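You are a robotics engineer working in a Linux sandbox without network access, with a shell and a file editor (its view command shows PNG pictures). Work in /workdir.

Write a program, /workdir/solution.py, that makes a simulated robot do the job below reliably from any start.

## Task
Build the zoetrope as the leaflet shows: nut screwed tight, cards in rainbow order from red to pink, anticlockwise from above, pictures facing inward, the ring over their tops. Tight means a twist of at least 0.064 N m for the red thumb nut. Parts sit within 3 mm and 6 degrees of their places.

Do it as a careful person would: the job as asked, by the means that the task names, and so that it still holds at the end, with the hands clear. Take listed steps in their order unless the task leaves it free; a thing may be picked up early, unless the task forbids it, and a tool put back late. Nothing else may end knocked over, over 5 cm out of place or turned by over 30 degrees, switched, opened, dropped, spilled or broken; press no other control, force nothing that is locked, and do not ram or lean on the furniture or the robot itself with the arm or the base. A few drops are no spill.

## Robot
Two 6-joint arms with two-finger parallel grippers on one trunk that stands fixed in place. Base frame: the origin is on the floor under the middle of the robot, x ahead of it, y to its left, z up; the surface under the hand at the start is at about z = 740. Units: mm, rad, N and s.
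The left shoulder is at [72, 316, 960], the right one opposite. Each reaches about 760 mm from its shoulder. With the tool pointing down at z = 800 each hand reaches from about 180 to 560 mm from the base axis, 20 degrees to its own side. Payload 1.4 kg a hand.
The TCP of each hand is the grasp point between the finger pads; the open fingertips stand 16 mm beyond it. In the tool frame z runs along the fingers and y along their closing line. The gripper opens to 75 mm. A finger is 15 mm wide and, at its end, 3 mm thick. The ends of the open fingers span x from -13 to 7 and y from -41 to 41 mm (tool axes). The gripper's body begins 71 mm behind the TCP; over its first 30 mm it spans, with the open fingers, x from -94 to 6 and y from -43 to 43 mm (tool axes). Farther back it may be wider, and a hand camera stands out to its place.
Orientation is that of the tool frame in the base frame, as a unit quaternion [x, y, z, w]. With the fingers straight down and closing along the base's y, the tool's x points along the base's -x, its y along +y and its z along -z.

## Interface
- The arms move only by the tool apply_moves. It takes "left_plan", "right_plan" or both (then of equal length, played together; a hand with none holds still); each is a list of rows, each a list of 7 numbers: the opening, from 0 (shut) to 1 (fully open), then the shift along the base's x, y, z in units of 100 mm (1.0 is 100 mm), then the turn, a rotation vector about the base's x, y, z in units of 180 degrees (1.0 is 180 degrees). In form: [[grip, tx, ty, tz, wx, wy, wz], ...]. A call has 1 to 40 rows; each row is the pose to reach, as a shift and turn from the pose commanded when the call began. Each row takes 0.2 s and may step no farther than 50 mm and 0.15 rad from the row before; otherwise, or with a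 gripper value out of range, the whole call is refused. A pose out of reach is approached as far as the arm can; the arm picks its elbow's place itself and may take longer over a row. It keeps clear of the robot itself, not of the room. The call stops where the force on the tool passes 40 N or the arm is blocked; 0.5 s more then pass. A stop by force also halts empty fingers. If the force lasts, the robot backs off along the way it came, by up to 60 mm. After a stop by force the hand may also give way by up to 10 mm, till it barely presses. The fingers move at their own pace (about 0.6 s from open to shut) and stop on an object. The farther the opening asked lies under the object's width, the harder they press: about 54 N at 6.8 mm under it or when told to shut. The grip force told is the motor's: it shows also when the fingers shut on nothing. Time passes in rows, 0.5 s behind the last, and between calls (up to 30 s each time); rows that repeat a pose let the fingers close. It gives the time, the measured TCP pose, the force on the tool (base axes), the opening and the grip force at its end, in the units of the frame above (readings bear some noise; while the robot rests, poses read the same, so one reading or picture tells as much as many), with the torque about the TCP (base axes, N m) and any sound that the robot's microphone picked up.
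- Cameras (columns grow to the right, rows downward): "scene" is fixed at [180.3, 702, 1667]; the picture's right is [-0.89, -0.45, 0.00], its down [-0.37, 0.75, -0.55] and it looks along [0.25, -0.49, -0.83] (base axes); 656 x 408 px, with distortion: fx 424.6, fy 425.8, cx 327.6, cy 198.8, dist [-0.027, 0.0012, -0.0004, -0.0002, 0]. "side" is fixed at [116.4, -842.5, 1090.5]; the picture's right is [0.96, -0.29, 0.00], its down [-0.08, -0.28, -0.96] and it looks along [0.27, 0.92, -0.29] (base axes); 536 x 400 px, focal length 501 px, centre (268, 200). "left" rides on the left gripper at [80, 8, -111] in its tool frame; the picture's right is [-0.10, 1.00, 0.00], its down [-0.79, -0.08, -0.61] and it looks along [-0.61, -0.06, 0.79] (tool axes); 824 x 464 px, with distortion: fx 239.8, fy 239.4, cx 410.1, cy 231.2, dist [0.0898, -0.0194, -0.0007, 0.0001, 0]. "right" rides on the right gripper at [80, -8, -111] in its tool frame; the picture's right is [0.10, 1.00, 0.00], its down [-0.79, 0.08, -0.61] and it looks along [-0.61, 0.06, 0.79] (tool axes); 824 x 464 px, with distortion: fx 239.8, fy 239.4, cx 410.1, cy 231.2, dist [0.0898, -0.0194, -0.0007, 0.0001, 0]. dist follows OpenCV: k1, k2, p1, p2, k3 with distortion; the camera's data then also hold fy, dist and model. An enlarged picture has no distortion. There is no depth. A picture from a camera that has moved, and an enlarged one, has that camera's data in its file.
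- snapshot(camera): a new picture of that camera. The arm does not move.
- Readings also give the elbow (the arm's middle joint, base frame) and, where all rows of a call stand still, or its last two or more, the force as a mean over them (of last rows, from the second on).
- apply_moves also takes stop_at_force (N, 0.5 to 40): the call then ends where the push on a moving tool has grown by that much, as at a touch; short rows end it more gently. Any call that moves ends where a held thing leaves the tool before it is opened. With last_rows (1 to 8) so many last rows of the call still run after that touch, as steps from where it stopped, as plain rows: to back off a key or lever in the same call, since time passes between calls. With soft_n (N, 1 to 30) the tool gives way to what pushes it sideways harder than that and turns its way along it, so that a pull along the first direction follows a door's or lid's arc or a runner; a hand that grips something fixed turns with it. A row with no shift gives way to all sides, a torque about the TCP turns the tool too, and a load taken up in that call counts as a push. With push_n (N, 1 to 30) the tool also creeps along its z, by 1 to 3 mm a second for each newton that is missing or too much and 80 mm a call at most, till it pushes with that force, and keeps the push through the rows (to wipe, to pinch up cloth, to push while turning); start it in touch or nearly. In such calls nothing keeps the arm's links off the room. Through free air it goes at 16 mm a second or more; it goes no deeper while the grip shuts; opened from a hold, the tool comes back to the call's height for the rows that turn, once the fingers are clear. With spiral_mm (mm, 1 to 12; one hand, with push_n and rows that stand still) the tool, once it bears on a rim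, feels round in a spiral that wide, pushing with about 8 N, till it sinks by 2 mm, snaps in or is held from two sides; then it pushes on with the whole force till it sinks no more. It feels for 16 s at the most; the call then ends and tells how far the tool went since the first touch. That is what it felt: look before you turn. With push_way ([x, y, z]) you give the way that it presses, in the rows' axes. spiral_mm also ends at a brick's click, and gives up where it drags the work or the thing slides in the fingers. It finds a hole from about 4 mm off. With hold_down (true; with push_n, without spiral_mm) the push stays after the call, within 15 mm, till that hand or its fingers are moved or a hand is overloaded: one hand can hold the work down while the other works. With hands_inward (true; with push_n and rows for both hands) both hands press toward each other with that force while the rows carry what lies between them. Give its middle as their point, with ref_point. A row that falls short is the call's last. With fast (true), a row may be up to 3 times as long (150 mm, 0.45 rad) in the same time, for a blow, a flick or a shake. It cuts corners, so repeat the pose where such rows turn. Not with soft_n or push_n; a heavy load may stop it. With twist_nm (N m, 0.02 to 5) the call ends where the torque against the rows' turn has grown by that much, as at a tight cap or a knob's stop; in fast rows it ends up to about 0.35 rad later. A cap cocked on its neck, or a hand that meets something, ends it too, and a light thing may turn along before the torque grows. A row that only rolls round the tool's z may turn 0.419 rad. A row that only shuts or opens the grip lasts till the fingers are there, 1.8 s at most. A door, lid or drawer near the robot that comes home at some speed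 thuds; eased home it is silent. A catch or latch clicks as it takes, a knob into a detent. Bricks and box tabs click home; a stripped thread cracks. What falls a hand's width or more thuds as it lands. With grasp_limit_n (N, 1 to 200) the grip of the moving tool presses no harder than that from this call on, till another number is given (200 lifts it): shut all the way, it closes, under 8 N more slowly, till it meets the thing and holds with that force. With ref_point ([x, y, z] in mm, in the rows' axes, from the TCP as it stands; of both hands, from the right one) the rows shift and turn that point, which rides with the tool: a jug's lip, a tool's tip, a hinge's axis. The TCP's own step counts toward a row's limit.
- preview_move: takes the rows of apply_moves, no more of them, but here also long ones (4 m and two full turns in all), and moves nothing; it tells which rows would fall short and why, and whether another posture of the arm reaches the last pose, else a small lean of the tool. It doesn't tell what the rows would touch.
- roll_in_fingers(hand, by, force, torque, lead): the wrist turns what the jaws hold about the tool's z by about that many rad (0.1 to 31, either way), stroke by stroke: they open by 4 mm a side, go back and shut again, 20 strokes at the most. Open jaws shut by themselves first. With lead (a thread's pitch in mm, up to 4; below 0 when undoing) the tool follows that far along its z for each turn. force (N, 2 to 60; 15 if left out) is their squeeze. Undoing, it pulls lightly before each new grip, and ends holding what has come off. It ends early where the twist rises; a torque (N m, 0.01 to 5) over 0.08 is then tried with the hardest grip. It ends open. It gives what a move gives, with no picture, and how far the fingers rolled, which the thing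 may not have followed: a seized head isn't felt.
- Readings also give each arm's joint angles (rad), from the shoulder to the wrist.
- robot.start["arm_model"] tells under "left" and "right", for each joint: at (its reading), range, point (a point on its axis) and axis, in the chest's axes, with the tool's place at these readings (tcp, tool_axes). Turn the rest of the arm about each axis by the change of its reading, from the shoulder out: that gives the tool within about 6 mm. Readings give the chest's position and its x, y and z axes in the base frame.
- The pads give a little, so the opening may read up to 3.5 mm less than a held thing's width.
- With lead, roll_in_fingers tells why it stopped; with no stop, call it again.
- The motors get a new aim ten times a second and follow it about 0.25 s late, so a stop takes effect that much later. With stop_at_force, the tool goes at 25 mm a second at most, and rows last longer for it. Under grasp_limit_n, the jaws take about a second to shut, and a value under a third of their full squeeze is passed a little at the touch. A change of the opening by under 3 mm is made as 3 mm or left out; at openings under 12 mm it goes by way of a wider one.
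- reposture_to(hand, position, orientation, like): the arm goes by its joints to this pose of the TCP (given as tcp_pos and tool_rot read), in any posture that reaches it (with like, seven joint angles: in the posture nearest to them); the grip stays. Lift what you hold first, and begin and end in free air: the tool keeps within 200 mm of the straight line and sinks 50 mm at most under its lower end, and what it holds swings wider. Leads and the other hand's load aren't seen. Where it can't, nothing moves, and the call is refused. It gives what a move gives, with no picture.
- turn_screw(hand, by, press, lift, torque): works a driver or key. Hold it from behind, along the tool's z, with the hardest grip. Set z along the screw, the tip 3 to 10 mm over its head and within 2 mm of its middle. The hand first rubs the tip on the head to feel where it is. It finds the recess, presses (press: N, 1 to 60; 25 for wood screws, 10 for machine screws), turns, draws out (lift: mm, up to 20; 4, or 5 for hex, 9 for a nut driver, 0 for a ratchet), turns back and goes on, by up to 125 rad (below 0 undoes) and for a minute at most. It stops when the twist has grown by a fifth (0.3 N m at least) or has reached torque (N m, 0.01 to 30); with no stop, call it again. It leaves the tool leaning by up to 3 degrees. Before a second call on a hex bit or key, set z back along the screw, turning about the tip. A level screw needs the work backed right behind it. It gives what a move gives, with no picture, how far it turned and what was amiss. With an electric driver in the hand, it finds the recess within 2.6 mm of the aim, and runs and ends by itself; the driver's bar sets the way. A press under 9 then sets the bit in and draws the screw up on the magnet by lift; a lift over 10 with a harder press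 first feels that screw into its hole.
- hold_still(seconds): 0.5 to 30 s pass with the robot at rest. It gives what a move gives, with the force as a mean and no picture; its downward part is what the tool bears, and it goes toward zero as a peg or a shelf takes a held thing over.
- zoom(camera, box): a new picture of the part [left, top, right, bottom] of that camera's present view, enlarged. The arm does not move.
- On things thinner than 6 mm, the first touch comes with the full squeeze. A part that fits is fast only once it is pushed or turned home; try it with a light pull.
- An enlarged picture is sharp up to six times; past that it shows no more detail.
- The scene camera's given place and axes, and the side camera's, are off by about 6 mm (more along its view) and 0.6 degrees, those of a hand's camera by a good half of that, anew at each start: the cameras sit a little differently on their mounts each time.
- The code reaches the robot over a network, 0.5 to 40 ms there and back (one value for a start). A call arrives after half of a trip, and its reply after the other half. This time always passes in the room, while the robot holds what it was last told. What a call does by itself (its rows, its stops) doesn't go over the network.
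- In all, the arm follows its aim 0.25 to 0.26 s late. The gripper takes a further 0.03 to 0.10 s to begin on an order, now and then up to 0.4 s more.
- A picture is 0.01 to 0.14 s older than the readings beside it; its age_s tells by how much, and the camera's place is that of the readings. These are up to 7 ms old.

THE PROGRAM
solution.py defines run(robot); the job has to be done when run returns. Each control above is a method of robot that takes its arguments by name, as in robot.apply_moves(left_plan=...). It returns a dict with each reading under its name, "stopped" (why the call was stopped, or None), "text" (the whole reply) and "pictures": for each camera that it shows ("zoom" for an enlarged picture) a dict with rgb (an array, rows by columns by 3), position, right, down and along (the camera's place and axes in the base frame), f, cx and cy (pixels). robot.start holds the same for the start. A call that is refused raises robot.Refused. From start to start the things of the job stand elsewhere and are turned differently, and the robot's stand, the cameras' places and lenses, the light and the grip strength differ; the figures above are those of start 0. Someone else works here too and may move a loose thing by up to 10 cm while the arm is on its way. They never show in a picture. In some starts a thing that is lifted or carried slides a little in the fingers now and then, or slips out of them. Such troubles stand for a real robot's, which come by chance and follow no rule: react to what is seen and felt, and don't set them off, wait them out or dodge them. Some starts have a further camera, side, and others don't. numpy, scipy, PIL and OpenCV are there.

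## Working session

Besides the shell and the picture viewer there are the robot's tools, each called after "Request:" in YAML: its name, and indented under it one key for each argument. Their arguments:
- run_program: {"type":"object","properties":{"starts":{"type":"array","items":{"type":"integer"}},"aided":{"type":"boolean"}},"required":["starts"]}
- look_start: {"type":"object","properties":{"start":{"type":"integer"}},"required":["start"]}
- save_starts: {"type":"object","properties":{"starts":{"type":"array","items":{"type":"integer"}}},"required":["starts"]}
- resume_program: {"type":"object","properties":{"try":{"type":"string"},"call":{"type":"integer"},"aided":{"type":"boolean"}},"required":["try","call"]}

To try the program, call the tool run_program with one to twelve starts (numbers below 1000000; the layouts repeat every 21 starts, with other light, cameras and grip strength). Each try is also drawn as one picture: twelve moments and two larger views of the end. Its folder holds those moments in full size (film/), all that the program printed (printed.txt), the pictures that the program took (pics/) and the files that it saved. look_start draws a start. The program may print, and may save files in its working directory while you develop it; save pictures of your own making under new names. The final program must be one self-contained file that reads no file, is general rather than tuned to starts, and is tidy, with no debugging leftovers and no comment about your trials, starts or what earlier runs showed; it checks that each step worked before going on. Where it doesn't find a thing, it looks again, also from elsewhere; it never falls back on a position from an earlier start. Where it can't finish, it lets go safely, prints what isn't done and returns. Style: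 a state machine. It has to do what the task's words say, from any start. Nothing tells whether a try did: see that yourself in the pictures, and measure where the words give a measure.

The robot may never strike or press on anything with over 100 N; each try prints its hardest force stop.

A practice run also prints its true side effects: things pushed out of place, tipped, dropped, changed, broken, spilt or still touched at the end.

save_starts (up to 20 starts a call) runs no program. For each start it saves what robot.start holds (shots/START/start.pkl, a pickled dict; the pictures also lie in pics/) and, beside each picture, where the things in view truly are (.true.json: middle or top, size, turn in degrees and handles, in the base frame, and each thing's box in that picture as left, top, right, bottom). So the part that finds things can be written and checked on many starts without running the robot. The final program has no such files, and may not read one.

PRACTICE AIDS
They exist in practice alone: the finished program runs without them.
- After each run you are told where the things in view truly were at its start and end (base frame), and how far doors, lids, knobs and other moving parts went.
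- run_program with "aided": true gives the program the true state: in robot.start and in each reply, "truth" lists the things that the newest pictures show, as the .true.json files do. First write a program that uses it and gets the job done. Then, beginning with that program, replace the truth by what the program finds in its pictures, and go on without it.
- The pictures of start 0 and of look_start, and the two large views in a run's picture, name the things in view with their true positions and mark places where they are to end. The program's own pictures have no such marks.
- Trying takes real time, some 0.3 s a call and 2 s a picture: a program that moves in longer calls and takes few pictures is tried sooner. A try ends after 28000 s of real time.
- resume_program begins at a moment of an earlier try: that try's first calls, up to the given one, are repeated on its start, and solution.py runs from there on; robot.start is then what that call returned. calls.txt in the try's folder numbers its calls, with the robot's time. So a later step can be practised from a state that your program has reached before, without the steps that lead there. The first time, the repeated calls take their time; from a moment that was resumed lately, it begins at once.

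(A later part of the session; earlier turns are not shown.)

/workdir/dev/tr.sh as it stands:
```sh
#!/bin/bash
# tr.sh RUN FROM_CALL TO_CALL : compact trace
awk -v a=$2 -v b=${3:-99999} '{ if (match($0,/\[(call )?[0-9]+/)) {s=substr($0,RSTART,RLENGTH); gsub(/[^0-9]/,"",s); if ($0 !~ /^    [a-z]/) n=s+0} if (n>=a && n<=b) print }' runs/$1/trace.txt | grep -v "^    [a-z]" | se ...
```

```bash
cd /workdir; sed -n 1,290p src/60_job.py
```

```text
# ---------------------------------------------------------------- the job

STROKE = 104 * DEG
# Level offsets of further tries at a fit.
SEARCH = [(0, 0), (0, 0), (1.2, 0), (-1.2, 0), (0, 1.2), (0, -1.2), (2.2, 0), (-2.2, 0)]
TROUBLES_PER_PART = 8


class Job:
    """The state machine. Each state does one step, checks it and names the next state."""

    def __init__(self, robot):
        self.shop = Workshop([Arm(robot, "left"), Arm(robot, "right")])
        self.state, self.troubles = "survey", collections.Counter()
        self.arm, self.let_go, self.rack_place, self.homes = None, None, None, {}
        self.tight, self.centred = False, False

    def run(self):
        while self.state != "done":
            try:
                self.state = getattr(self, self.state)()
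            except Trouble as trouble:
                print(f"{self.state}: {trouble}")
                self.troubles[len(self.shop.stack)] += 1
                self.state = "recover" if self.setbacks < TROUBLES_PER_PART else "give_up"

    @property
    def setbacks(self):
        """How many steps have failed with the stack as it is now."""
        return self.troubles[len(self.shop.stack)]

    def due(self):
        """The state that the build has come to."""
        shop, count = self.shop, len(self.shop.stack)
        if not count:
            return "survey"
        if self.let_go:
            return "find_part"
        if shop.off_site() or shop.holder(shop.part("stand")):
            return "place_stand"
        if count < 5:
            return ("mount_collar", "mount_turntable", "mount_collar", "start_nut")[count - 1]
        if not self.tight:
            return "reach_nut"
        if shop.waiting_cards():
            return "take_card"
        if self.strayed_racks():
            return "return_rack"
        if shop.loose("ring"):
            return "fit_ring"
        return "finish" if self.centred else "lift_ring"

    # -- beginning, mishaps and end

    def survey(self):
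        self.shop.survey((0, 7, -7, 4, -4, 10, -10, 2)[self.setbacks] * DEG)
        return "place_stand"

    def withdraw(self):
        """Notes what a hand has lost, and brings the hands out of touch."""
        for arm in self.shop.arms:
            if arm.load:
                arm.set_grip(0)
                arm.load.move_to(arm.pose @ arm.hold)
                if not grips(arm, arm.load):
                    self.let_go, arm.load = arm.load, None
            if arm.way_out is not None:
                if not arm.load:
                    arm.set_grip(max(arm.grip, arm.opening + 12))
                arm.back_out()
                arm.way_out = None

    def recover(self):
        """Looks for what was missed, and after a second setback at everything."""
        shop = self.shop
        self.withdraw()
        if self.setbacks == 2 and shop.stack and not self.let_go:
            shop.unseen += [thing for thing in [shop.anchor] + shop.loose(*MOUNTING_TILTS) if not shop.holder(thing)]
        while shop.unseen:
            shop.find_again(shop.unseen.pop(0))
        return self.due()

    def find_part(self):
        """Looks for a part that has left the fingers: on its seat, in its rack, then on the table."""
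        shop, thing = self.shop, self.let_go
        lost_at, self.arm = level(thing.pose, TABLE), shop.free_arm(shop.axis(0))
        if thing.name != "stand":
            shop.view(self.arm, self.arm.bearing(shop.axis(0)) + 4 * DEG * (-1) ** self.setbacks,
                      self.arm.distance(shop.axis(0)) - 40, 935, 5 * DEG)
        if thing.name == "stand" or not self.take_in(thing):
            if thing.colour:
                self.find_card(thing)
            else:
                thing.move_to(lost_at)
                shop.find_again(thing)
        self.let_go = None
        return self.due()

    def find_card(self, card):
        shop = self.shop
        card.pose = self.rack_place[0].pose @ self.rack_place[1]
        grasps = shop.card_grasps(card)
        if grasps:
            shop.travel(grasps[0].arm, grasps[0].stations(card.pose)[0], grasps[0].opening)
        if not grasps or shop.standing_card(grasps[0].arm, card, *IN_RACK) is None:
            raise Trouble(f"the {card.label} stands neither in its slot nor in its rack")
        card.join(*self.rack_place)

    def check_part(self):
        if not self.take_in(self.let_go):
            raise Trouble(f"the {self.let_go.label} is not on its seat")
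        self.let_go = None
        return self.due()

    def take_in(self, thing):
        """Adds a part to the stack if it is next in turn and is seen on its seat. Tells whether it was."""
        shop, count = self.shop, len(self.shop.stack)
        if thing.colour:
            return self.card_stands(thing)
        if thing.name == "ring":
            return not shop.waiting_cards() and self.ring_lies()
        if thing.name != ("collar", "turntable", "collar", "nut")[count - 1]:
            return False
        if thing.name != "turntable":
            shop.look_at_stack(self.arm)
        seat = SPINDLE_SEATS[count - 1]
        height = self.height_on_spindle(thing, seat + 7 * (thing.name == "nut"))
        if height is None or (abs(height - seat) > 4 and thing.name != "nut"):
            return False
        thing.join(shop.part("stand"), frame((height if thing.name == "nut" else seat) * UP))
        return True

    def height_on_spindle(self, thing, guess):
        """The height over the table at which a part is seen on the spindle, or None."""
        thing.pose, slack = upright(*self.shop.axis(guess)), 0.3 + thing.kind.outer / 40
        fit = Fit(self.shop.close_up(self.arm, thing), thing.pose, thing.kind.outlines,
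                  (slack, slack, 6, 0.002, 0.002, 1e-4), 5, 0.006)
        return guess + fit.step[2] if fit.share > 0.35 else None

    def give_up(self):
        print(f"Not done: the step '{self.due()}' and those after it.")
        for action in (self.withdraw, self.shop.set_aside, self.clear_hands):
            try:
                action()
            except Trouble as trouble:
                print(f"give_up: {trouble}")
        return "done"

    def clear_hands(self):
        for arm in self.shop.arms:
            self.shop.park(arm)

    def finish(self):
        self.clear_hands()
        print("The zoetrope is built.")
        return "done"

    # -- stand, collars and turntable

    def place_stand(self):
        """Carries the stand to a site that both hands reach."""
        shop, stand = self.shop, self.shop.part("stand")
        shop.set_aside(stand)
        if not shop.holder(stand):
            shop.choose_site()
            for thing in shop.loose(*MOUNTING_TILTS):
                for _ in range(3):
                    if apart(thing.place, shop.site) < thing.kind.outer + stand.kind.outer + 16:
                        shop.bring(thing)
            if not shop.off_site():
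                return self.due()
            grasp = shop.reaching(shop.takings(stand, stand.resting), shop.site, 20, shop.obstacles(shop.stack))
            if not grasp:
                raise Trouble("no hand can carry the stand")
            shop.pick(grasp)
        shop.put(shop.holder(stand), shop.site)
        if shop.off_site():
            raise Trouble("the stand is not at its site")
        return self.due()

    def mount_collar(self):
        return self.slide_on(self.shop.loose("collar")[0])

    def mount_turntable(self):
        """Parts that the turntable would hinder the hands from taking are moved before it goes on."""
        shop, turntable = self.shop, self.shop.part("turntable")
        if not shop.holder(turntable):
            shop.set_aside()
            for thing in shop.loose("collar", "nut", "ring"):
                if apart(thing.place, shop.axis(0)) < thing.kind.outer + 170:
                    shop.prepare(thing)
        return self.slide_on(turntable)

    def approach(self, thing, seat, height):
        """Fetches a part and brings it over the spindle, turned so that the hand can take it down. Returns that turn."""
        shop = self.shop
        self.arm = arm = shop.fetch(thing)
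        pose = shop.setting(arm, thing, arm.hold, shop.axis(seat), height - seat, shop.obstacles(shop.stack))
        if pose is None:
            shop.set_aside()
            raise Trouble(f"the {thing.label} does not reach its seat as it is held")
        shop.travel(arm, raised(pose, height - seat) @ inverse(arm.hold))
        return heading(pose[:3, 0])

    def hover(self, yaw, height, offset):
        """Centres the load over the spindle at a height, by looks at both."""
        shop, arm = self.shop, self.arm
        for _ in range(5):
            shop.look_at_load(arm)
            shop.look_at_stack(arm)
            pose = upright(*(shop.axis(height) + (*offset, 0)), yaw)
            miss = difference(arm.pose @ arm.hold, pose)
            if math.hypot(*miss[:2]) < 0.5 and abs(miss[2]) < 2:
                break
            arm.settle(pose @ inverse(arm.hold), 0.5)
        arm.way_out = raised(arm.aimed, 5)

    def slide_on(self, thing):
        """Puts a collar or the turntable on the spindle and lets it down to its seat."""
        seat = SPINDLE_SEATS[len(self.shop.stack) - 1]
        yaw = self.approach(thing, seat, SPINDLE_TIP + 13)
        for offset in SEARCH:
            self.hover(yaw, SPINDLE_TIP + 5, offset)
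            if self.let_down(seat + 3):
                return self.leave_load()
            self.arm.back_out(6.0)
        raise Trouble(f"the {thing.label} does not go onto the spindle")

    def let_down(self, height):
        """Lowers the load along the spindle in growing steps. Tells whether nothing held it up."""
        arm, free = self.arm, self.arm.held_up
        for step in (12, 6, 12, 25, 25, 25):
            rest = (arm.pose @ arm.hold)[2, 3] - self.shop.axis(height)[2]
            if rest > 1.5:
                arm.move_by(-min(step, rest) * UP, 4.0 if step < 20 else 8.0)
            if arm.held_up - free > 4.5:
                return rest - min(step, rest) + arm.held_up - free < 5
        return True

    def leave_load(self):
        self.let_go = self.arm.load
        self.shop.release(self.arm)
        return "check_part"

    # -- the nut

    def start_nut(self):
        """Presses the nut on the spindle's tip and turns it, until a light pull shows that the thread has taken."""
        shop, nut = self.shop, self.shop.part("nut")
        self.arm = arm = shop.fetch(nut)
        yaw = arm.bearing(shop.axis(0)) - heading(-inverse(arm.hold)[:3, 0])
        shop.travel(arm, upright(*shop.axis(SPINDLE_TIP + 14), yaw + 60 * DEG) @ inverse(arm.hold))
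        for offset in SEARCH:
            self.hover(yaw + 60 * DEG, SPINDLE_TIP + 3, offset)
            free = arm.held_up
            arm.move_by((shop.axis(SPINDLE_TIP - 7) - (arm.pose @ arm.hold)[:3, 3])[2] * UP, 2.5)
            arm.swivel(upright(*(arm.aimed @ arm.hold)[:3, 3], yaw), arm.hold, 60 * DEG, -STROKE, 0.11)
            arm.move_by(12 * UP, 3.0)
            if self.thread_holds(free):
                arm.move_by(-9 * UP, 3.0)
                arm.load = None
                nut.join(shop.part("stand"), frame((SPINDLE_TIP - 4) * UP))
                return "tighten_nut"
        raise Trouble("the nut does not take the thread")

    def thread_holds(self, free):
        """Whether the nut has stayed on the spindle as the hand rose, or has drawn the hand down."""
        shop, arm = self.shop, self.arm
        with contextlib.suppress(Trouble):
            shop.look_at_load(arm)
            shop.look_at_stack(arm)
        seen = carry(inverse(shop.part("stand").pose), (arm.pose @ arm.hold)[:3, 3])
        return seen[2] < SPINDLE_TIP + 0.5 or arm.held_up - free < -4

    def nut_height(self):
        shop, nut = self.shop, self.shop.part("nut")
        shop.look_at_stack(self.arm)
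        height = self.height_on_spindle(nut, nut.place[2] - shop.axis(0)[2])
        if height is None:
            raise Trouble("the nut is not seen on the spindle")
        nut.join(shop.part("stand"), frame(height * UP))
        return height

    def reach_nut(self):
        """Brings the open fingers round the nut on the spindle."""
        shop, nut = self.shop, self.shop.part("nut")
        self.arm = arm = shop.nearest_arms(nut.place)[0]
        shop.travel(arm, backed(pinch(nut.place + nut.kind.floor * UP, arm.bearing(nut.place), 0), nut), span(nut))
        self.nut_height()
        arm.way_out = arm.aimed
```

```bash
cd /workdir; sed -n 290,540p src/60_job.py; cat dev/main.py dev/rec.py dev/build.py
```

```text
        arm.way_out = arm.aimed
        arm.steer(pinch(nut.place + nut.kind.floor * UP, arm.bearing(nut.place), 0))
        return "tighten_nut"

    def stroke(self, angle):
        """Takes a new grip on the nut and turns it clockwise. Tells how much of the angle the twist cut off."""
        arm, nut = self.arm, self.shop.part("nut")
        axis, hold = upright(*nut.place, arm.bearing(nut.place)), inverse(pinch(nut.kind.floor * UP, 0, 0))

        def roll(pose):
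            return wrap(heading(-pose[:3, 0]) - arm.bearing(nut.place))

        arm.way_out = backed(arm.pose, nut)
        arm.set_grip(nut.kind.width + 10)
        arm.swivel(axis, hold, roll(arm.aimed), STROKE, 0.4, fast=True)
        arm.way_out = backed(arm.pose, nut)
        arm.set_grip(0, grasp_limit_n=15)
        self.shop.check_width(arm, nut)
        twist = {"twist_nm": 0.15} if angle > STROKE else {}
        stopped = arm.swivel(raised(axis, -3.5), hold, STROKE, STROKE - angle, 0.12, **twist)
        rest = roll(arm.pose) - (STROKE - angle)
        arm.way_out = backed(arm.pose, nut)
        arm.set_grip(nut.kind.width + 10)
        return rest if stopped else 0.0

    def tighten_nut(self):
        """Screws the nut down until, twice running, it resists or turns the whole stand, and then a little farther.

        Either sign takes twice the twist that the task asks for.
        """
        turntable, signs = self.shop.part("turntable"), 0
        for _ in range(24):
            yaw = heading(turntable.pose[:3, 0])
            rest = self.stroke(2 * STROKE)
            seated = self.nut_height() < NUT_SEAT + 1.5
            followed = abs(wrap(yaw - heading(turntable.pose[:3, 0]), 45 * DEG)) > 4 * DEG
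            signs = signs + 1 if seated and (followed or rest > (STROKE if signs else 0)) else 0
            if signs == 2:
                self.stroke(30 * DEG)
                self.tight = True
                self.shop.part("nut").join(self.shop.part("stand"), frame(NUT_SEAT * UP))
                self.arm.back_out()
                self.shop.look_at_stack(self.arm)
                return "take_card"
        raise Trouble("the nut does not come tight")

    # -- the cards

    def take_card(self):
        shop, cards = self.shop, self.shop.waiting_cards()
        if shop.holder(cards[0]):
            return "insert_card"
        choices = [shop.card_grasps(card) for card in cards]
        if not all(choices):
            return "haul_rack"
        if len(cards) == len(RAINBOW):
            shop.first_slot = 0
            shop.first_slot = max(range(8), key=lambda index: shop.served_in_a_row(choices, index * math.pi / 4))
        grasp = shop.serving(choices[0])
        if not grasp:
            return "spin_turntable"
        rack = cards[0].group[0]
        self.rack_place = rack, inverse(rack.pose) @ cards[0].pose
        shop.pick(grasp)
        return "insert_card"

    def insert_card(self):
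        """Brings the held card over its slot from outside, enters it and pushes it to the bottom."""
        shop, card = self.shop, self.shop.waiting_cards()[0]
        self.arm = arm = shop.holder(card)
        shop.travel(arm, card_tool(shop.mouth(card), arm.hold, 2.5, -25, 16, CARD_DIP))
        shop.look_at_load(arm)
        shop.look_at_stack(arm)
        for offset in (0, 0, 0.6, -0.6, 1.2, -1.2):
            arm.way_out = card_tool(shop.mouth(card), arm.hold, 2.5, 0, 12, CARD_DIP)
            arm.steer(arm.way_out, 6.0)
            self.aim_card(card, offset)
            if self.enter_slot(card):
                break
            arm.way_out = raised(arm.aimed, 24)
            arm.back_out(5.0)
            shop.look_at_load(arm)
        else:
            raise Trouble(f"the {card.label} does not go into its slot")
        arm.move(card_tool(shop.mouth(card), arm.hold, 0, 0, -SLOT_DEPTH - 5, 0), 3.0)
        if self.card_corners(card)[:, 2].max() > 4.5 - SLOT_DEPTH:
            raise Trouble(f"the {card.label} does not go down in its slot")
        arm.move_by(4 * UP)
        return self.leave_load()

    def card_corners(self, card):
        """The lower corners of the held card in its slot's frame, that on the camera's side first."""
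        near = math.copysign(CARD_SIZE[0] / 2, self.arm.hold[0, 0])
        return carry(inverse(self.shop.mouth(card)) @ self.arm.pose @ self.arm.hold, [(near, 0, 0), (-near, 0, 0)])

    def aim_card(self, card, offset):
        """Brings the card's lowest corner just over the slot, until a new look agrees."""
        shop, arm = self.shop, self.arm
        for _ in range(6):
            arm.steer(card_tool(shop.mouth(card), arm.hold, 2.5, offset, 3.5, CARD_DIP))
            shop.look_at_load(arm)
            shop.look_at_stack(arm)
            x, y, z = self.card_corners(card)[0]
            if abs(y - offset) < 0.35 and abs(CARD_SIZE[0] / 2 - abs(x) - 2.5) < 1.2 and abs(z - 3.5) < 1.5:
                break

    def enter_slot(self, card):
        """Dips the corner in, runs it against the slot's end, which gives way, and stands the card up there.

        Tells whether both corners are in.
        """
        shop, arm, turntable = self.shop, self.arm, self.shop.part("turntable")
        way = math.copysign(DEG, arm.hold[0, 0])
        arm.move_by(-(self.card_corners(card)[0, 2] + 3.5) * UP, 2.0)
        steps = [(1.2, 0, -3.5, 8), (0, 0, -3.5, 8), (0, 1, -3.5, 8), (0, 1.5, -5, 6.3), (0, 2, -6.8, 4.5),
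                 (0, 2.3, -8.4, 2.5), (0, 2.5, -10, 0.5)]
        arm.play(arm.following(card_tool(shop.mouth(card, spin * way), arm.hold, along, 0, height, dip * DEG)
                               for along, spin, height, dip in steps for _ in range(2)))
        turntable.move_to(turntable.pose @ upright(0, 0, 0, 2 * way))
        shop.look_at_stack(arm)
        corners = self.card_corners(card)
        return corners[:, 2].max() < -5.5 and abs(corners[0, 1]) < 2

    def card_stands(self, card):
        """Adds a card to the stack if it is seen at the bottom of its slot. Tells whether it was."""
        shop = self.shop
        shop.look_at_stack(self.arm)
        seat = shop.slot_of(card) @ frame(-SLOT_DEPTH * UP)
        card.pose = shop.part("turntable").pose @ seat
        seen = shop.standing_card(self.arm, card, *IN_SLOT)
        if seen is None or seen[2, 3] - card.place[2] > 3.5:
            return False
        card.join(shop.part("turntable"), seat)
        return True

    def spin_turntable(self):
        """Turns the turntable by a standing card so that the next slots come within reach."""
        shop, turntable = self.shop, self.shop.part("turntable")
        choices, spins = [shop.card_grasps(card) for card in shop.waiting_cards()[:4]], np.arange(-180, 181, 15) * DEG
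        counts = [shop.served_in_a_row(choices, spin) for spin in spins]
        ranks = sorted(((min(counts[max(0, i - 1):i + 2]) + counts[i], -abs(spin), spin)
                        for i, spin in enumerate(spins) if counts[i]), reverse=True)
        handles = [grasp for card in shop.stack if card.colour for grasp in shop.card_grasps(card)]
        for share, (_, _, spin), grasp in itertools.product((1, 0.5), ranks, handles):
            in_tool = grasp.hold @ inverse(grasp.thing.pose) @ turntable.pose
            arc = [turntable.pose @ upright(0, 0, 0, angle) @ inverse(in_tool) for angle in np.linspace(0, share * spin, 8)]
            if shop.workable(grasp.arm, arc + [backed(arc[-1], grasp.thing)], 14, shop.obstacles(shop.stack)):
                self.spin_by(grasp, share * spin)
                return "take_card"
        raise Trouble("no card can turn the turntable")

    def spin_by(self, grasp, spin):
        shop, arm, card, turntable = self.shop, grasp.arm, grasp.thing, self.shop.part("turntable")
        shop.close_on(grasp, 20)
        axis, arm.way_out = level(turntable.pose), None
        try:
            arm.swivel(axis, inverse(arm.aimed) @ axis, 0, spin, 0.07)
        finally:
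            done = heading((arm.pose @ grasp.hold)[:3, 0]) - heading(card.pose[:3, 0])
            turntable.move_to(turntable.pose @ upright(0, 0, 0, done))
            arm.way_out = backed(arm.pose, card)
        arm.set_grip(span(card) - 4)
        arm.back_out()
        shop.look_at_stack(arm)

    # -- racks that are too far

    def haul_rack(self):
        shop = self.shop
        rack = next(card.group[0] for card in shop.waiting_cards() if not shop.card_grasps(card))
        shop.draw_rack(rack, self.homes.setdefault(rack, rack.pose))
        if not all(map(shop.card_grasps, rack.group[1:])):
            raise Trouble("the rack is still too far")
        return "take_card"

    def strayed_racks(self):
        return [rack for rack, home in self.homes.items() if apart(rack.place, home[:3, 3]) > RACK_LEEWAY]

    def return_rack(self):
        """Pushes an emptied rack back to where it stood."""
        shop, rack = self.shop, self.strayed_racks()[0]
        arm, home = shop.nearest_arms(rack.place)[0], self.homes[rack][:3, 3]
        tilt = shop.push_tilt(arm, rack.pose, home, shop.obstacles([rack]))
        if tilt is None:
            raise Trouble("the rack cannot be pushed back")
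        shop.push(arm, rack, home, tilt)
        if rack in self.strayed_racks():
            raise Trouble("the rack is not back in its place")
        return self.due()

    # -- the ring

    def fit_ring(self):
        """Lowers the ring until it rests with the cards' tops in its groove, and centres it there."""
        ring = self.shop.part("ring")
        yaw, arm = self.approach(ring, RING_SEAT, CARD_TOP + 18), self.arm
        for offset in SEARCH:
            self.hover(yaw, CARD_TOP + 5, offset)
            free = arm.held_up
            arm.move_by((RING_SEAT - CARD_TOP - 3) * UP, 3.0)
            if arm.held_up - free < 4:
                break
            arm.back_out(6.0)
        else:
            raise Trouble("the ring does not go over the cards")
        for _ in range(4):
            miss = self.ring_miss()
            if miss is None or math.hypot(*miss[:2]) < 0.6:
                break
            arm.move_by(-miss * (1, 1, 0), 1.5)
        arm.move_by(-4 * UP, 2.0)
        return self.leave_load()

    def ring_miss(self):
        """How far the ring lies from its seat, or None. The nut's height is taken from the ring's, which is better seen."""
        shop, ring, nut = self.shop, self.shop.part("ring"), self.shop.part("nut")
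        shop.look_at_stack(self.arm)
        picture = shop.close_up(self.arm, ring)
        fit = Fit(picture, ring.pose, ring_outlines, (4, 4, 4, 0.03, 0.03, 1e-4), 4)
        if fit.share < WELL_SEEN:
            return None
        ring.pose, height = fit.pose, fit.pose[2, 3] - shop.axis(RING_SEAT)[2]
        middle = Fit(picture.screened_by(shop.things, nut), raised(nut.pose, np.clip(height, -4, 4)), nut_outlines,
                     (4, 4, 1e-3, 1e-3, 1e-3, 1e-4), 4)
        return np.r_[ring.place[:2] - middle.pose[:2, 3], height]

    def ring_lies(self):
        """Adds the ring to the stack if it is seen on the cards, and notes whether it is centred. Tells whether it was seen."""
        ring, stand = self.shop.part("ring"), self.shop.part("stand")
        ring.pose = upright(*self.shop.axis(RING_SEAT))
        miss = self.ring_miss()
        if miss is not None:
            self.centred = math.hypot(*miss[:2]) < 1.6 + 0.3 * self.troubles[len(stand.group) + 1] and abs(miss[2]) < 5
            self.centred &= lean(ring.pose) < 3 * DEG
            ring.join(stand, inverse(stand.pose) @ ring.pose)
        return miss is not None

    def lift_ring(self):
        """Takes the ring off again, as it does not lie evenly."""
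        shop, ring = self.shop, self.shop.part("ring")
        self.troubles[len(shop.stack)] += 1
        grasp = next(shop.distinct_grasps(shop.nearest_arms(ring.place), ring, level(ring.pose), MOUNTING_TILTS["ring"],
                                          shop.obstacles(shop.stack)), None)
        if grasp is None or self.setbacks >= TROUBLES_PER_PART:
            raise Trouble("the ring does not lie evenly on the cards")
        shop.pick(grasp)
        return "fit_ring"


def run(robot):
    Job(robot).run()

# ---- development driver
import time as _time, sys as _sys
STOP_AT=None; EXPERIMENT=None
def _instrument(robot):
    fi=Fit.__init__
    def fit(s,picture,guess,outlines,spread,reach,*a,**k):
        fi(s,picture,guess,outlines,spread,reach,*a,**k)
        who=_sys._getframe(1).f_code.co_name
        if who=='fit_card': return
        if who in('fit_slots',): return print('   [%d] fit slots share %.2f at'%(robot.n,s.share),s.pose[:3,3],'yaw %.1f'%(heading(s.pose[:3,0])/DEG))
        print('   [%d] fit %s %s step'%(robot.n,who,getattr(outlines,'__qualname__','').split('_')[0]),s.step[:3],s.step[3:]/DEG,'share %.2f'%s.share,'at',s.pose[:3,3])
    Fit.__init__=fit
    fc=fit_card
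    def card(picture,c,guess,*a):
        pose,share=fc(picture,c,guess,*a); d=difference(np.eye(4),inverse(guess@frame(a[2]))@pose@frame(a[2]))
        print('   [%d] fit %s %s step'%(robot.n,_sys._getframe(1).f_code.co_name,c.colour),d[:3],d[3:]/DEG,'share %.2f'%share)
        return pose,share
    globals()['fit_card']=card
    def d(x):
        if isinstance(x,(bool,np.bool_,str)): return str(x)
        if isinstance(x,Thing): return x.label
        if isinstance(x,Arm): return x.name
        if isinstance(x,Grasp): return '%s %s tilt%.0f lean%.0f'%(x.arm.name,x.thing.label,math.acos(min(1,-x.hold[2,2]))/DEG,x.lean/DEG)
        if isinstance(x,np.ndarray) and x.shape==(4,4): return 'tilt%.0f'%(math.acos(min(1,-x[2,2]))/DEG) if x[2,2]<0 else 'pose'
        return str(np.round(x,2)) if x is not None and np.size(x)<7 else str(x) if x is None else ''
    def trace(cls,name,head=True):
        f=getattr(cls,name)
        def g(s,*a,**k):
            if head: print(' [%d t=%.0f] %s('%(robot.n,robot.t,name)+', '.join(d(x) for x in a)+')')
            r=f(s,*a,**k)
            arm=getattr(s,'arm',None)
            if isinstance(r,(bool,np.bool_,float)) or name in('ring_miss','card_corners','hover'):
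                print('  [%d] %s ->'%(robot.n,name),d(r if not isinstance(r,np.ndarray) else r.ravel()),'lag',difference(arm.aimed,arm.pose)[:3] if arm else '')
            return r
        setattr(cls,name,g)
    for n in('pick','put','drag','find_again','bring','haul','push'): trace(Workshop,n)
    for n in('hover','aim_card','spin_by'): trace(Job,n)
    for n in('let_down','take_in','nut_height','stroke','enter_slot','ring_miss','thread_holds','card_corners'): trace(Job,n,False)
    def state(name):
        f=getattr(Job,name)
        def g(s):
            t=_time.process_time()
            try: r=f(s)
            except Trouble:
                print('!! TROUBLE at call',robot.n); raise
            s.state=r; checkpoint(robot,s,'next: %s (cpu %.0f)'%(r,_time.process_time()-t))
            if name=='survey':
                for x in s.shop.things: print('   ',x.label,x.place)
            return 'done' if r==STOP_AT else r
        setattr(Job,name,g)
    for n in 'survey recover find_part check_part place_stand mount_collar mount_turntable start_nut reach_nut tighten_nut take_card insert_card spin_turntable haul_rack return_rack fit_ring lift_ring'.split(): state(n)
def run(robot):
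    robot=Recorder(robot,CHECKPOINT[0] if CHECKPOINT else 0)
    _instrument(robot)
    job=thaw(CHECKPOINT[1],robot) if CHECKPOINT else Job(robot)
    try:
        job.run()
        if EXPERIMENT: EXPERIMENT(job,robot)
    except Exception:
        import traceback
        tb=traceback.format_exc(); print(' '+tb); _bi.print('CRASH', ' | '.join(l.strip() for l in tb.split('\n')[-5:] if l.strip(' ~^'))[:300])
    finally: robot.dump()


# ---- development recorder
import pickle as _pk, base64 as _b64, zlib as _zl, io as _io
np.set_printoptions(precision=2, suppress=True, linewidth=170)
import builtins as _bi
_TR=[]
def print(*a,loud=False,**k):
    line=' '.join(str(x) for x in a)
    if not _TR: _TR.append(open('trace.txt','w'))
    _TR[0].write(line+'\n'); _TR[0].flush()
    if loud or not line.startswith((' ','==','!!')): _bi.print(line[:170])
class Recorder:
    def __init__(s,robot,n=0):
        s._r=robot; s.start=robot.start; s.Refused=robot.Refused; s.log=[]; s.n=n; s.truth=[]; s.t=0; s.note(robot.start)
    def note(s,r):
        if r.get('truth'): s.truth=r['truth']
    def __getattr__(s,name):
        if name.startswith('__'): raise AttributeError(name)
        f=getattr(s._r,name)
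        def call(**kw):
            r=f(**kw); s.n+=1; s.note(r)
            if r.get('stopped'):
                print('   [call %d] STOPPED'%s.n,r['stopped'])
                pass
            extra=[l for l in r.get('text','').split('\n') if name not in('zoom','snapshot') and not l.startswith(('left_','right_','t:','chest','stopped in row','stops so far','left joints allow','right joints allow'))]
            if extra: print('   [call %d %s]'%(s.n,name),' / '.join(extra)[:400])
            s.log.append((name,kw,{k:(v if k!='pictures' else {c:{a:b for a,b in p.items() if a!='rgb'} for c,p in v.items()}) for k,v in r.items()}))
            if 't' in r: s.t=r['t']
            return r
        return call
    def dump(s):
        _pk.dump(({k:v for k,v in s.start.items()},s.log),open('calls.pkl','wb'))
def _classes():
    return {k:v for k,v in globals().items() if isinstance(v,type)}
def freeze(obj):
    """plain-data copy of the program's objects"""
    memo={}; C={v:k for k,v in _classes().items()}
    def go(o):
        if isinstance(o,Recorder): return ('#robot',)
        if isinstance(o,Kind): return ('#kind',[k for k,v in KINDS.items() if v is o][0])
        if type(o) in C:
            if id(o) in memo: return ('#ref',id(o))
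            memo[id(o)]=1
            return ('#obj',id(o),C[type(o)],{k:go(v) for k,v in o.__dict__.items() if k not in('image','reply','blind','screens') and not callable(v)})
        if isinstance(o,(list,tuple,set)): return ('#seq',type(o).__name__,[go(v) for v in o])
        if isinstance(o,collections.Counter): return ('#val',o)
        if isinstance(o,dict): return ('#dict',[(go(k),go(v)) for k,v in o.items()])
        return ('#val',o)
    return _pk.dumps(go(obj))
def thaw(blob,robot):
    memo={}; C=_classes()
    def go(t):
        if t[0]=='#robot': return robot
        if t[0]=='#kind': return KINDS[t[1]]
        if t[0]=='#ref': return memo[t[1]]
        if t[0]=='#obj':
            o=memo[t[1]]=C[t[2]].__new__(C[t[2]])
            for k,v in t[3].items(): setattr(o,k,go(v))
            return o
        if t[0]=='#seq': return {'list':list,'tuple':tuple,'set':set}[t[1]](go(v) for v in t[2])
        if t[0]=='#dict': return {go(k):go(v) for k,v in t[1]}
        return t[1]
    return go(_pk.loads(blob))
def checkpoint(robot,obj,label):
    open('ck_%04d.pkl'%robot.n,'wb').write(freeze(obj)); print('== checkpoint %d t=%.0f %s'%(robot.n,robot.t,label))
CHECKPOINT=None
STRICT=False
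"""build.py script.py [checkpoint file] -> solution.py"""
import sys,glob,base64,zlib,os,re
os.chdir('/workdir')
s='\n\n'.join(open(f).read() for f in sorted(glob.glob('src/*.py')))+open('dev/rec.py').read()
if len(sys.argv)>2 and sys.argv[2]!='-':
    n=int(re.findall(r'ck_(\d+)',sys.argv[2])[0])
    s+='CHECKPOINT=(%d,_zl.decompress(_b64.b64decode(%r)))\n'%(n,base64.b64encode(zlib.compress(open(sys.argv[2],'rb').read())))
s+=(open('dev/main.py').read() if '/y' in sys.argv[1] else '')+open(sys.argv[1]).read()
if len(sys.argv)>3: s+='STOP_AT=%r\n'%sys.argv[3]
compile(s,'solution.py','exec'); open('solution.py','w').write(s); print(len(s.split('\n')),'lines')
```

```bash
cd /workdir; dev/tr.sh 040_start0 580 640 | cut -c1-190 | head -90; ls runs/040_start0/pics | tail -40 | tr '\n' ' '
```

```text
 [586] look_at_load orange [-2.51 -0.53 0.98] [-0.31 0.88 0.] 1.00
== checkpoint 586 t=770 next: insert_card (cpu 1)
 [588] look_at_load orange [-0.13 0.06 -0.02] [0.32 0.4 -0.16] 1.00
 [589] look turntable [-0.41 1.92 1.43] [-0.25 0.12 0.] 0.92 at [366.04 86.93 793.43]
 [589] slots 1.00 at [366.05 86.21 791.98] yaw -25.5
 [590 t=777] aim_card(orange card, 0)
 [592] look_at_load orange [0.12 -0.02 -0.03] [-0.19 -0.32 0.12] 1.00
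 [593] look turntable [-0.19 -0.45 1.39] [-0.1 0.07 0.] 1.00 at [365.69 85.89 793.39]
 [593] slots 0.12 at [367.84 86.43 793.48] yaw -31.3
 [593] slots 0.12 at [365.07 85.92 793.27] yaw -47.2
 [593] card_corners -> [20.84 -0.7 1.95 -24.77 -0.72 7.95] lag [-0.38 -0.75 -1.1]
 [595] look_at_load orange [-0.02 -0.03 -0.] [-0.15 -0.04 0.01] 0.95
 [596] look turntable [0.21 -0.19 1.52] [-0.16 -0.01 0.] 1.00 at [365.81 85.63 793.52]
 [596] slots 0.12 at [365.66 85.59 793.51] yaw -30.4
 [596] slots 0.25 at [366.95 85.59 793.78] yaw -48.8
 [596] card_corners -> [21.31 -0.37 2.91 -24.29 -0.62 8.98] lag [-0.34 -0.61 -1.63]
 [598] look_at_load orange [0.04 -0.07 -0.05] [0.08 0.04 0.24] 0.92
 [599] look turntable [-0.1 0.24 1.55] [-0.17 0.03 0.] 1.00 at [365.82 85.89 793.55]
 [599] slots 0.25 at [367.18 87.05 793.23] yaw -29.4
 [599] slots 0.12 at [364.63 85.94 793.31] yaw -46.9
 [599] card_corners -> [20.39 -0.5 4.1 -25.17 -0.68 10.49] lag [-0.13 -0.5 -0.99]
 [601] look_at_load orange [-0.02 -0.09 -0.01] [0.06 -0.05 0.23] 0.92
 [602] look turntable [-0. 0.42 1.54] [-0.16 0.05 0.] 1.00 at [366. 86.26 793.54]
 [602] slots 0.38 at [367.85 86.94 793.54] yaw -31.0
 [602] slots 0.00 at [366. 86.26 793.54] yaw -47.5
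 [602] card_corners -> [20.48 -0.36 4.52 -25.08 -0.72 10.89] lag [0.15 -0.17 0.01]
 [604] look_at_load orange [-0.05 0.01 -0.01] [-0.16 0.1 -0.07] 0.88
 [605] look turntable [-0.15 0.14 1.] [-0.17 0.06 0.] 0.96 at [365.93 86.46 793.]
 [605] slots 0.12 at [366. 86.48 793.] yaw -30.6
 [605] slots 0.25 at [366.04 86.04 793.15] yaw -9.0
 [605] card_corners -> [19.7 0.15 4.64 -25.84 0.15 11.11] lag [0.21 -0.61 0.62]
 [605] card_corners -> [19.7 0.15 4.64 -25.84 0.15 11.11] lag [0.21 -0.61 0.62]
 [608] look turntable [-0.24 -1.81 0.22] [-0.14 0.06 0.] 0.95 at [364.98 84.89 792.22]
 [608] slots 0.00 at [364.98 84.89 792.22] yaw -28.5
 [608] slots 0.00 at [364.98 84.89 792.22] yaw -45.5
 [608] card_corners -> [32.21 -1.37 -2.33 -13.79 -1.36 -2.67] lag [-2.65 5.63 6.6]
 [608] enter_slot -> False lag [-2.65 5.63 6.6]
 [610] look_at_load orange [1.36 -0.19 0.5] [0.74 1.93 -0.27] 0.37
!! TROUBLE at call 610
insert_card: the orange card does not sit well in the fingers
== checkpoint 612 t=793 next: take_card (cpu 0)
== checkpoint 612 t=793 next: insert_card (cpu 0)
 [614] look_at_load orange [1.32 -0.2 0.44] [0.73 1.83 -0.2] 0.33
!! TROUBLE at call 614
insert_card: the orange card does not sit well in the fingers
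 [615 t=796] find_again(turntable)
 [619] look turntable [-0.28 1.23 1.31] [-0.35 0.39 0.] 1.00 at [365.22 86.13 793.31]
 [619] slots 1.00 at [365.47 86.88 792.64] yaw -25.3
 [619 t=806] find_again(ring)
 [622] look ring [4.4 0.96 0.02] [-0.32 0.08 -0.] 0.99 at [375.85 -277.54 740.02]
== checkpoint 622 t=810 next: take_card (cpu 1)
== checkpoint 622 t=810 next: insert_card (cpu 0)
 [625] look_at_load orange [2.3 -0.27 -1.18] [0.72 0.84 -0.23] 0.42
!! TROUBLE at call 625
insert_card: the orange card does not sit well in the fingers
== checkpoint 626 t=821 next: take_card (cpu 0)
== checkpoint 626 t=821 next: insert_card (cpu 0)
 [628] look_at_load orange [2.31 -0.27 -1.18] [0.72 0.84 -0.21] 0.42
!! TROUBLE at call 628
insert_card: the orange card does not sit well in the fingers
== checkpoint 629 t=823 next: take_card (cpu 0)
== checkpoint 629 t=823 next: insert_card (cpu 0)
 [631] look_at_load orange [2.3 -0.27 -1.18] [0.71 0.84 -0.22] 0.42
!! TROUBLE at call 631
insert_card: the orange card does not sit well in the fingers
== checkpoint 632 t=825 next: take_card (cpu 0)
== checkpoint 632 t=825 next: insert_card (cpu 0)
 [634] look_at_load orange [2.3 -0.27 -1.18] [0.72 0.84 -0.21] 0.42
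!! TROUBLE at call 634
insert_card: the orange card does not sit well in the fingers
== checkpoint 635 t=827 next: take_card (cpu 0)
== checkpoint 635 t=827 next: insert_card (cpu 0)
 [637] look_at_load orange [2.3 -0.27 -1.18] [0.71 0.84 -0.23] 0.42
!! TROUBLE at call 637
insert_card: the orange card does not sit well in the fingers
== checkpoint 638 t=829 next: take_card (cpu 0)
== checkpoint 638 t=829 next: insert_card (cpu 0)
 [640] look_at_load orange [2.3 -0.26 -1.18] [0.7 0.84 -0.24] 0.42
!! TROUBLE at call 640
insert_card: the orange card does not sit well in the fingers
Not done: the 'take_card' and those after it.
648_zoom.json 648_zoom.png 649_zoom.json 649_zoom.png 651_zoom.json 651_zoom.png 652_zoom.json 652_zoom.png 654_zoom.json 654_zoom.png 655_zoom.json 655_zoom.png 658_zoom.json 658_zoom.png 660_zoom.json 660_zoom.png 664_zoom.json 664_zoom.png 668_right.json 668_right.png 669_zoom.json 669_zoom.png 671_right.json 671_right.png 672_zoom.json 672_zoom.png 676_zoom.json 676_zoom.png 679_zoom.json 679_zoom.png 682_zoom.json 682_zoom.png 685_zoom.json 685_zoom.png 688_zoom.json 688_zoom.png 691_zoom.json 691_zoom.png 694_zoom.json 694_zoom.png 
```

```bash
cd /workdir; cat tmp/v.py; cat dev/off.py | head -80; ls runs/040_start0/pics | grep png | awk -F_ '$1>575' | tr '\n' ' '; head -5 runs/040_start0/calls.txt
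```

```text
import sys; sys.path.insert(0,'/workdir/dev')
from off import *
d=sys.argv[1]; arms,pics,log=load('runs/'+d)
ns=[int(x) for x in sys.argv[2].split(',')]
ims=[]
for n in ns:
    import off; im=np.clip((pics[n].image if n in pics else cv2.imread(off.FILES[n])[...,::-1])*1.3,0,255).astype(np.uint8).copy(); cv2.putText(im,str(n),(5,25),0,0.9,(255,255,0),2); ims.append(im)
tile(ims,int(sys.argv[3]),size=(int(sys.argv[4]),int(sys.argv[4])))
"""offline harness: loads src and a recorded run"""
import sys,glob,pickle,os,json,time,numpy as np,cv2
sys.path.insert(0,'/workdir/dev')
from kin import layout
for _f in sorted(glob.glob('/workdir/src/*.py')):
    exec(compile(open(_f).read(),_f,'exec'),globals())
np.set_printoptions(precision=2,suppress=True,linewidth=170)
class Fake:
    def __init__(s,st): s.start=st
exec(open('/workdir/dev/rec.py').read()); del print
FILES={}
def load(d,ck=None):
    st,log=pickle.load(open(d+'/calls.pkl','rb'))
    r=Fake(st)
    if ck:
        global STATE
        STATE=thaw(open(ck,'rb').read(),r); B=getattr(STATE,'hands',STATE); arms={a.name:a for a in B.arms}; n0=int(ck.split('_')[-1][:-4])
    else: arms={n:Arm(r,n) for n in('left','right')}; n0=0
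    pics={}; files=[f for f in sorted(glob.glob(d+'/pics/*.png'),key=lambda f:int(os.path.basename(f).split('_')[0])) if not os.path.basename(f).startswith('000_')]
    files=files[len(files)-sum(l[0] in('zoom','snapshot') for l in log):]
    for i,(name,kw,rep) in enumerate(log):
        if 'left_tcp_pos' in rep:
            for a in arms.values():
                if name not in('zoom','snapshot') : a.read(rep)
        if name in('zoom','snapshot'): f=files.pop(0)
        if name in('zoom','snapshot'): FILES[i+1+n0]=f
        if name in('zoom','snapshot') and kw['camera'] in arms:
            key='zoom' if name=='zoom' else kw['camera']
            data=dict(rep['pictures'][key]); data['rgb']=cv2.imread(f)[...,::-1]
            p=arms[kw['camera']].placed(data); p.n=i+1+n0; p.zoom=name=='zoom'; pics[p.n]=p
    return arms,pics,log
def truth(s):
    out={}
    for t in layout(s%21): out.setdefault(t['name'],[]).append(t)
    return out
def overlay(p,items,scale=2,crop=None,gain=1.3,margin=0.015,reach=3,camera=None):
    """items: list of (pose, outlines)"""
    im=np.clip(p.image*gain,0,255).astype(np.uint8); im=cv2.resize(im,None,fx=scale,fy=scale,interpolation=cv2.INTER_CUBIC)
    allp=[]
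    for pose,ol in items:
        ic=inverse(p.pose if camera is None else camera)@pose
        for o in ol(inverse(ic)[:3,3]):
            seen=carry(ic,o.points); px=p.pixels(seen)[p.shows(seen,margin)]; allp.append(px)
            for u in px: cv2.circle(im,tuple(((u+.5)*scale*16-8).round().astype(int)),20,(0,255,0),-1,cv2.LINE_AA,4)
        if reach:
            sg=Sighting.of_edges(p,ic,ol,reach,margin)
            for u in sg.targets: cv2.circle(im,tuple(((u+.5)*scale*16-8).round().astype(int)),14,(255,0,255),-1,cv2.LINE_AA,4)
    if crop:
        px=np.vstack(allp)
        if len(px):
            lo=np.maximum(0,(px.min(0)-crop)*scale).astype(int); hi=((px.max(0)+crop)*scale).astype(int); im=im[lo[1]:hi[1],lo[0]:hi[0]]
    return im
def tile(ims,cols,path='/workdir/tmp/m.png',size=None):
    if size: ims=[cv2.resize(i,None,fx=min(size[0]/i.shape[1],size[1]/i.shape[0]),fy=min(size[0]/i.shape[1],size[1]/i.shape[0]),interpolation=cv2.INTER_AREA) for i in ims]
    h=max(i.shape[0] for i in ims); w=max(i.shape[1] for i in ims)
    ims=[np.pad(i,((0,h-i.shape[0]),(0,w-i.shape[1]),(0,0))) for i in ims]
    while len(ims)%cols: ims.append(ims[0]*0)
    cv2.imwrite(path,np.vstack([np.hstack(ims[i:i+cols]) for i in range(0,len(ims),cols)])[...,::-1])
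def replay(d,ck):
    """job of a checkpoint, and the run's pictures located by its calibration"""
    d='/workdir/runs/'+d
    st,log=pickle.load(open(d+'/calls.pkl','rb'))
    job=thaw(open(d+'/ck_%04d.pkl'%ck,'rb').read(),Fake(st))
    arms,pics,log=load(d); job.hands=getattr(job,'shop',None) or job.hands; A={a.name:a for a in job.hands.arms}
    for p in pics.values(): p.arm=A[p.arm.name]; p.locate()
    return job,pics,log
576_zoom.png 577_zoom.png 579_zoom.png 580_zoom.png 582_zoom.png 583_zoom.png 586_zoom.png 591_zoom.png 592_zoom.png 594_zoom.png 595_zoom.png 605_zoom.png 608_zoom.png 609_zoom.png 612_zoom.png 613_zoom.png 616_zoom.png 621_zoom.png 622_zoom.png 624_zoom.png 625_zoom.png 635_zoom.png 637_zoom.png 638_zoom.png 642_zoom.png 643_zoom.png 645_zoom.png 646_zoom.png 648_zoom.png 649_zoom.png 651_zoom.png 652_zoom.png 654_zoom.png 655_zoom.png 658_zoom.png 660_zoom.png 664_zoom.png 668_right.png 669_zoom.png 671_right.png 672_zoom.png 676_zoom.png 679_zoom.png 682_zoom.png 685_zoom.png 688_zoom.png 691_zoom.png 694_zoom.png 1 5.6 s apply_moves
2 8.6 s apply_moves
3 8.6 s snapshot
4 8.7 s zoom
5 13.5 s apply_moves
```

```bash
cd /workdir; python3 tmp/v.py 040_start0 589,593,604,605,608,610 3 620
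```

```text
(no output)
```

View /workdir/tmp/m.png

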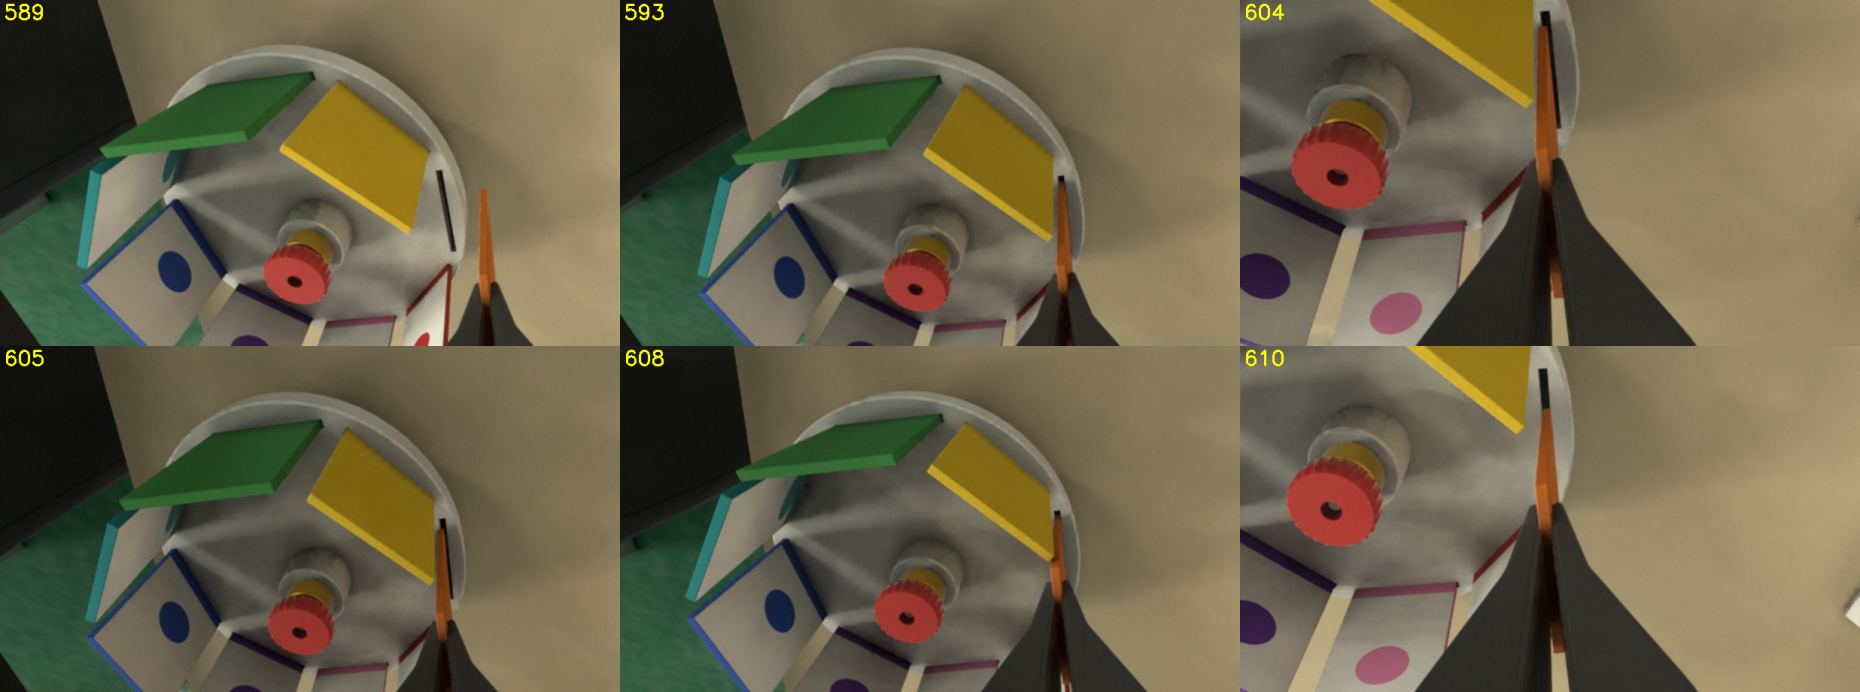

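```bash
cd /workdir; for s in 7 3 4 0; do echo start $s; grep -E "enter_slot|aim_card" runs/040_start$s/trace.txt | sed -e 's/lag.*//' | tr '\n' ' ' | sed -e 's/aim_card//g; s/enter_slot//g; s/ card, /,/g; s/t=[0-9]*//g' | cut -c1-700; echo; done; grep -n "aim_card(orange" -A22 runs/040_start7/trace.txt | cut -c1-150 | tail -24
```

```text
start 7
 [350 ] (blue,0)   [356]  -> True   [380 ] (teal,0)   [398]  -> True   [421 ] (green,0)   [433]  -> True   [466 ] (yellow,0)   [481]  -> True   [505 ] (purple,0)   [517]  -> True   [539 ] (pink,0)   [548]  -> True   [576 ] (red,0)   [582]  -> True   [610 ] (orange,0)   [619]  -> True  

start 3
 [338 ] (blue,0)   [350]  -> True   [373 ] (teal,0)   [385]  -> True   [407 ] (green,0)   [428]  -> True   [449 ] (yellow,0)   [458]  -> True   [480 ] (purple,0)   [489]  -> True   [512 ] (pink,0)   [527]  -> True   [548 ] (red,0)   [569]  -> True   [603 ] (orange,0)   [612]  -> True  

start 4
 [303 ] (blue,0)   [312]  -> True   [334 ] (teal,0)   [346]  -> True   [371 ] (green,0)   [380]  -> True   [401 ] (yellow,0)   [410]  -> True   [443 ] (purple,0)   [452]  -> True   [475 ] (pink,0)   [481]  -> True   [503 ] (red,0)   [509]  -> True   [534 ] (orange,0)   [543]  -> True  

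start 0
 [349 ] (blue,0)   [361]  -> True   [384 ] (teal,0)   [393]  -> True   [416 ] (green,0)   [428]  -> True   [450 ] (yellow,0)   [462]  -> True   [483 ] (purple,0)   [501]  -> True   [523 ] (pink,0)   [538]  -> True   [561 ] (red,0)   [567]  -> True   [590 ] (orange,0)   [608]  -> False  

436: [610 t=840] aim_card(orange card, 0)
437-   [612] fit look_at_load orange step [0.   0.02 0.  ] [ 0.03 -0.   -0.01] share 1.00
438-   [613] fit look turntable step [ 0.32 -0.46  3.17] [ 0.07 -0.17 -0.  ] share 0.91 at [408.41  67.62 795.17]
439-   [613] fit slots share 0.12 at [407.57  66.61 795.18] yaw -174.0
440-   [613] fit slots share 0.12 at [408.21  66.93 795.33] yaw -150.6
441-  [613] card_corners -> [-20.2    0.39   3.54  25.38   0.25   9.72] lag [ 0.15 -0.57 -0.76]
442-   [615] fit look_at_load orange step [-0.  0.  0.] [ 0.   -0.   -0.01] share 0.95
443-   [616] fit look turntable step [0.15 0.21 3.25] [ 0.02 -0.05 -0.  ] share 0.90 at [408.3   67.39 795.25]
444-   [616] fit slots share 0.12 at [407.46  66.37 795.27] yaw -174.0
445-   [616] fit slots share 0.12 at [408.33  67.54 795.21] yaw -147.4
446-  [616] card_corners -> [-19.97   0.12   3.3   25.59   0.27   9.68] lag [ 0.72 -0.69 -1.03]
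447-  [616] card_corners -> [-19.97   0.12   3.3   25.59   0.27   9.68] lag [ 0.72 -0.69 -1.03]
448-   [619] fit look turntable step [ 0.03 -0.7   2.46] [-0.08 -0.15 -0.  ] share 0.74 at [408.16  68.08 794.46]
449-   [619] fit slots share 0.00 at [408.16  68.08 794.46] yaw -176.4
450-   [619] fit slots share 0.12 at [409.56  68.94 794.65] yaw 165.8
451-  [619] card_corners -> [-22.28  -0.09  -9.78  23.72  -0.4   -9.16] lag [ 0.85  0.08 -0.47]
452-  [619] enter_slot -> True lag [ 0.85  0.08 -0.47]
453-  [620] card_corners -> [-21.99  -0.25 -18.19  24.01  -0.38 -18.1 ] lag [ 0.6  -0.63  1.85]
454-== checkpoint 623 t=853 next: check_part (cpu 2)
455-   [624] fit look turntable step [ 0.33 -0.64  3.64] [ 0.01  0.03 -0.  ] share 0.68 at [407.74  68.66 795.64]
456-   [624] fit slots share 0.12 at [408.95  70.03 795.65] yaw -175.8
457-   [624] fit slots share 0.25 at [407.87  69.15 795.53] yaw -148.5
458-   [625] fit standing_card orange step [ 0.29  0.11 -0.8 ] [-0.28  0.21 -0.33] share 1.00
```

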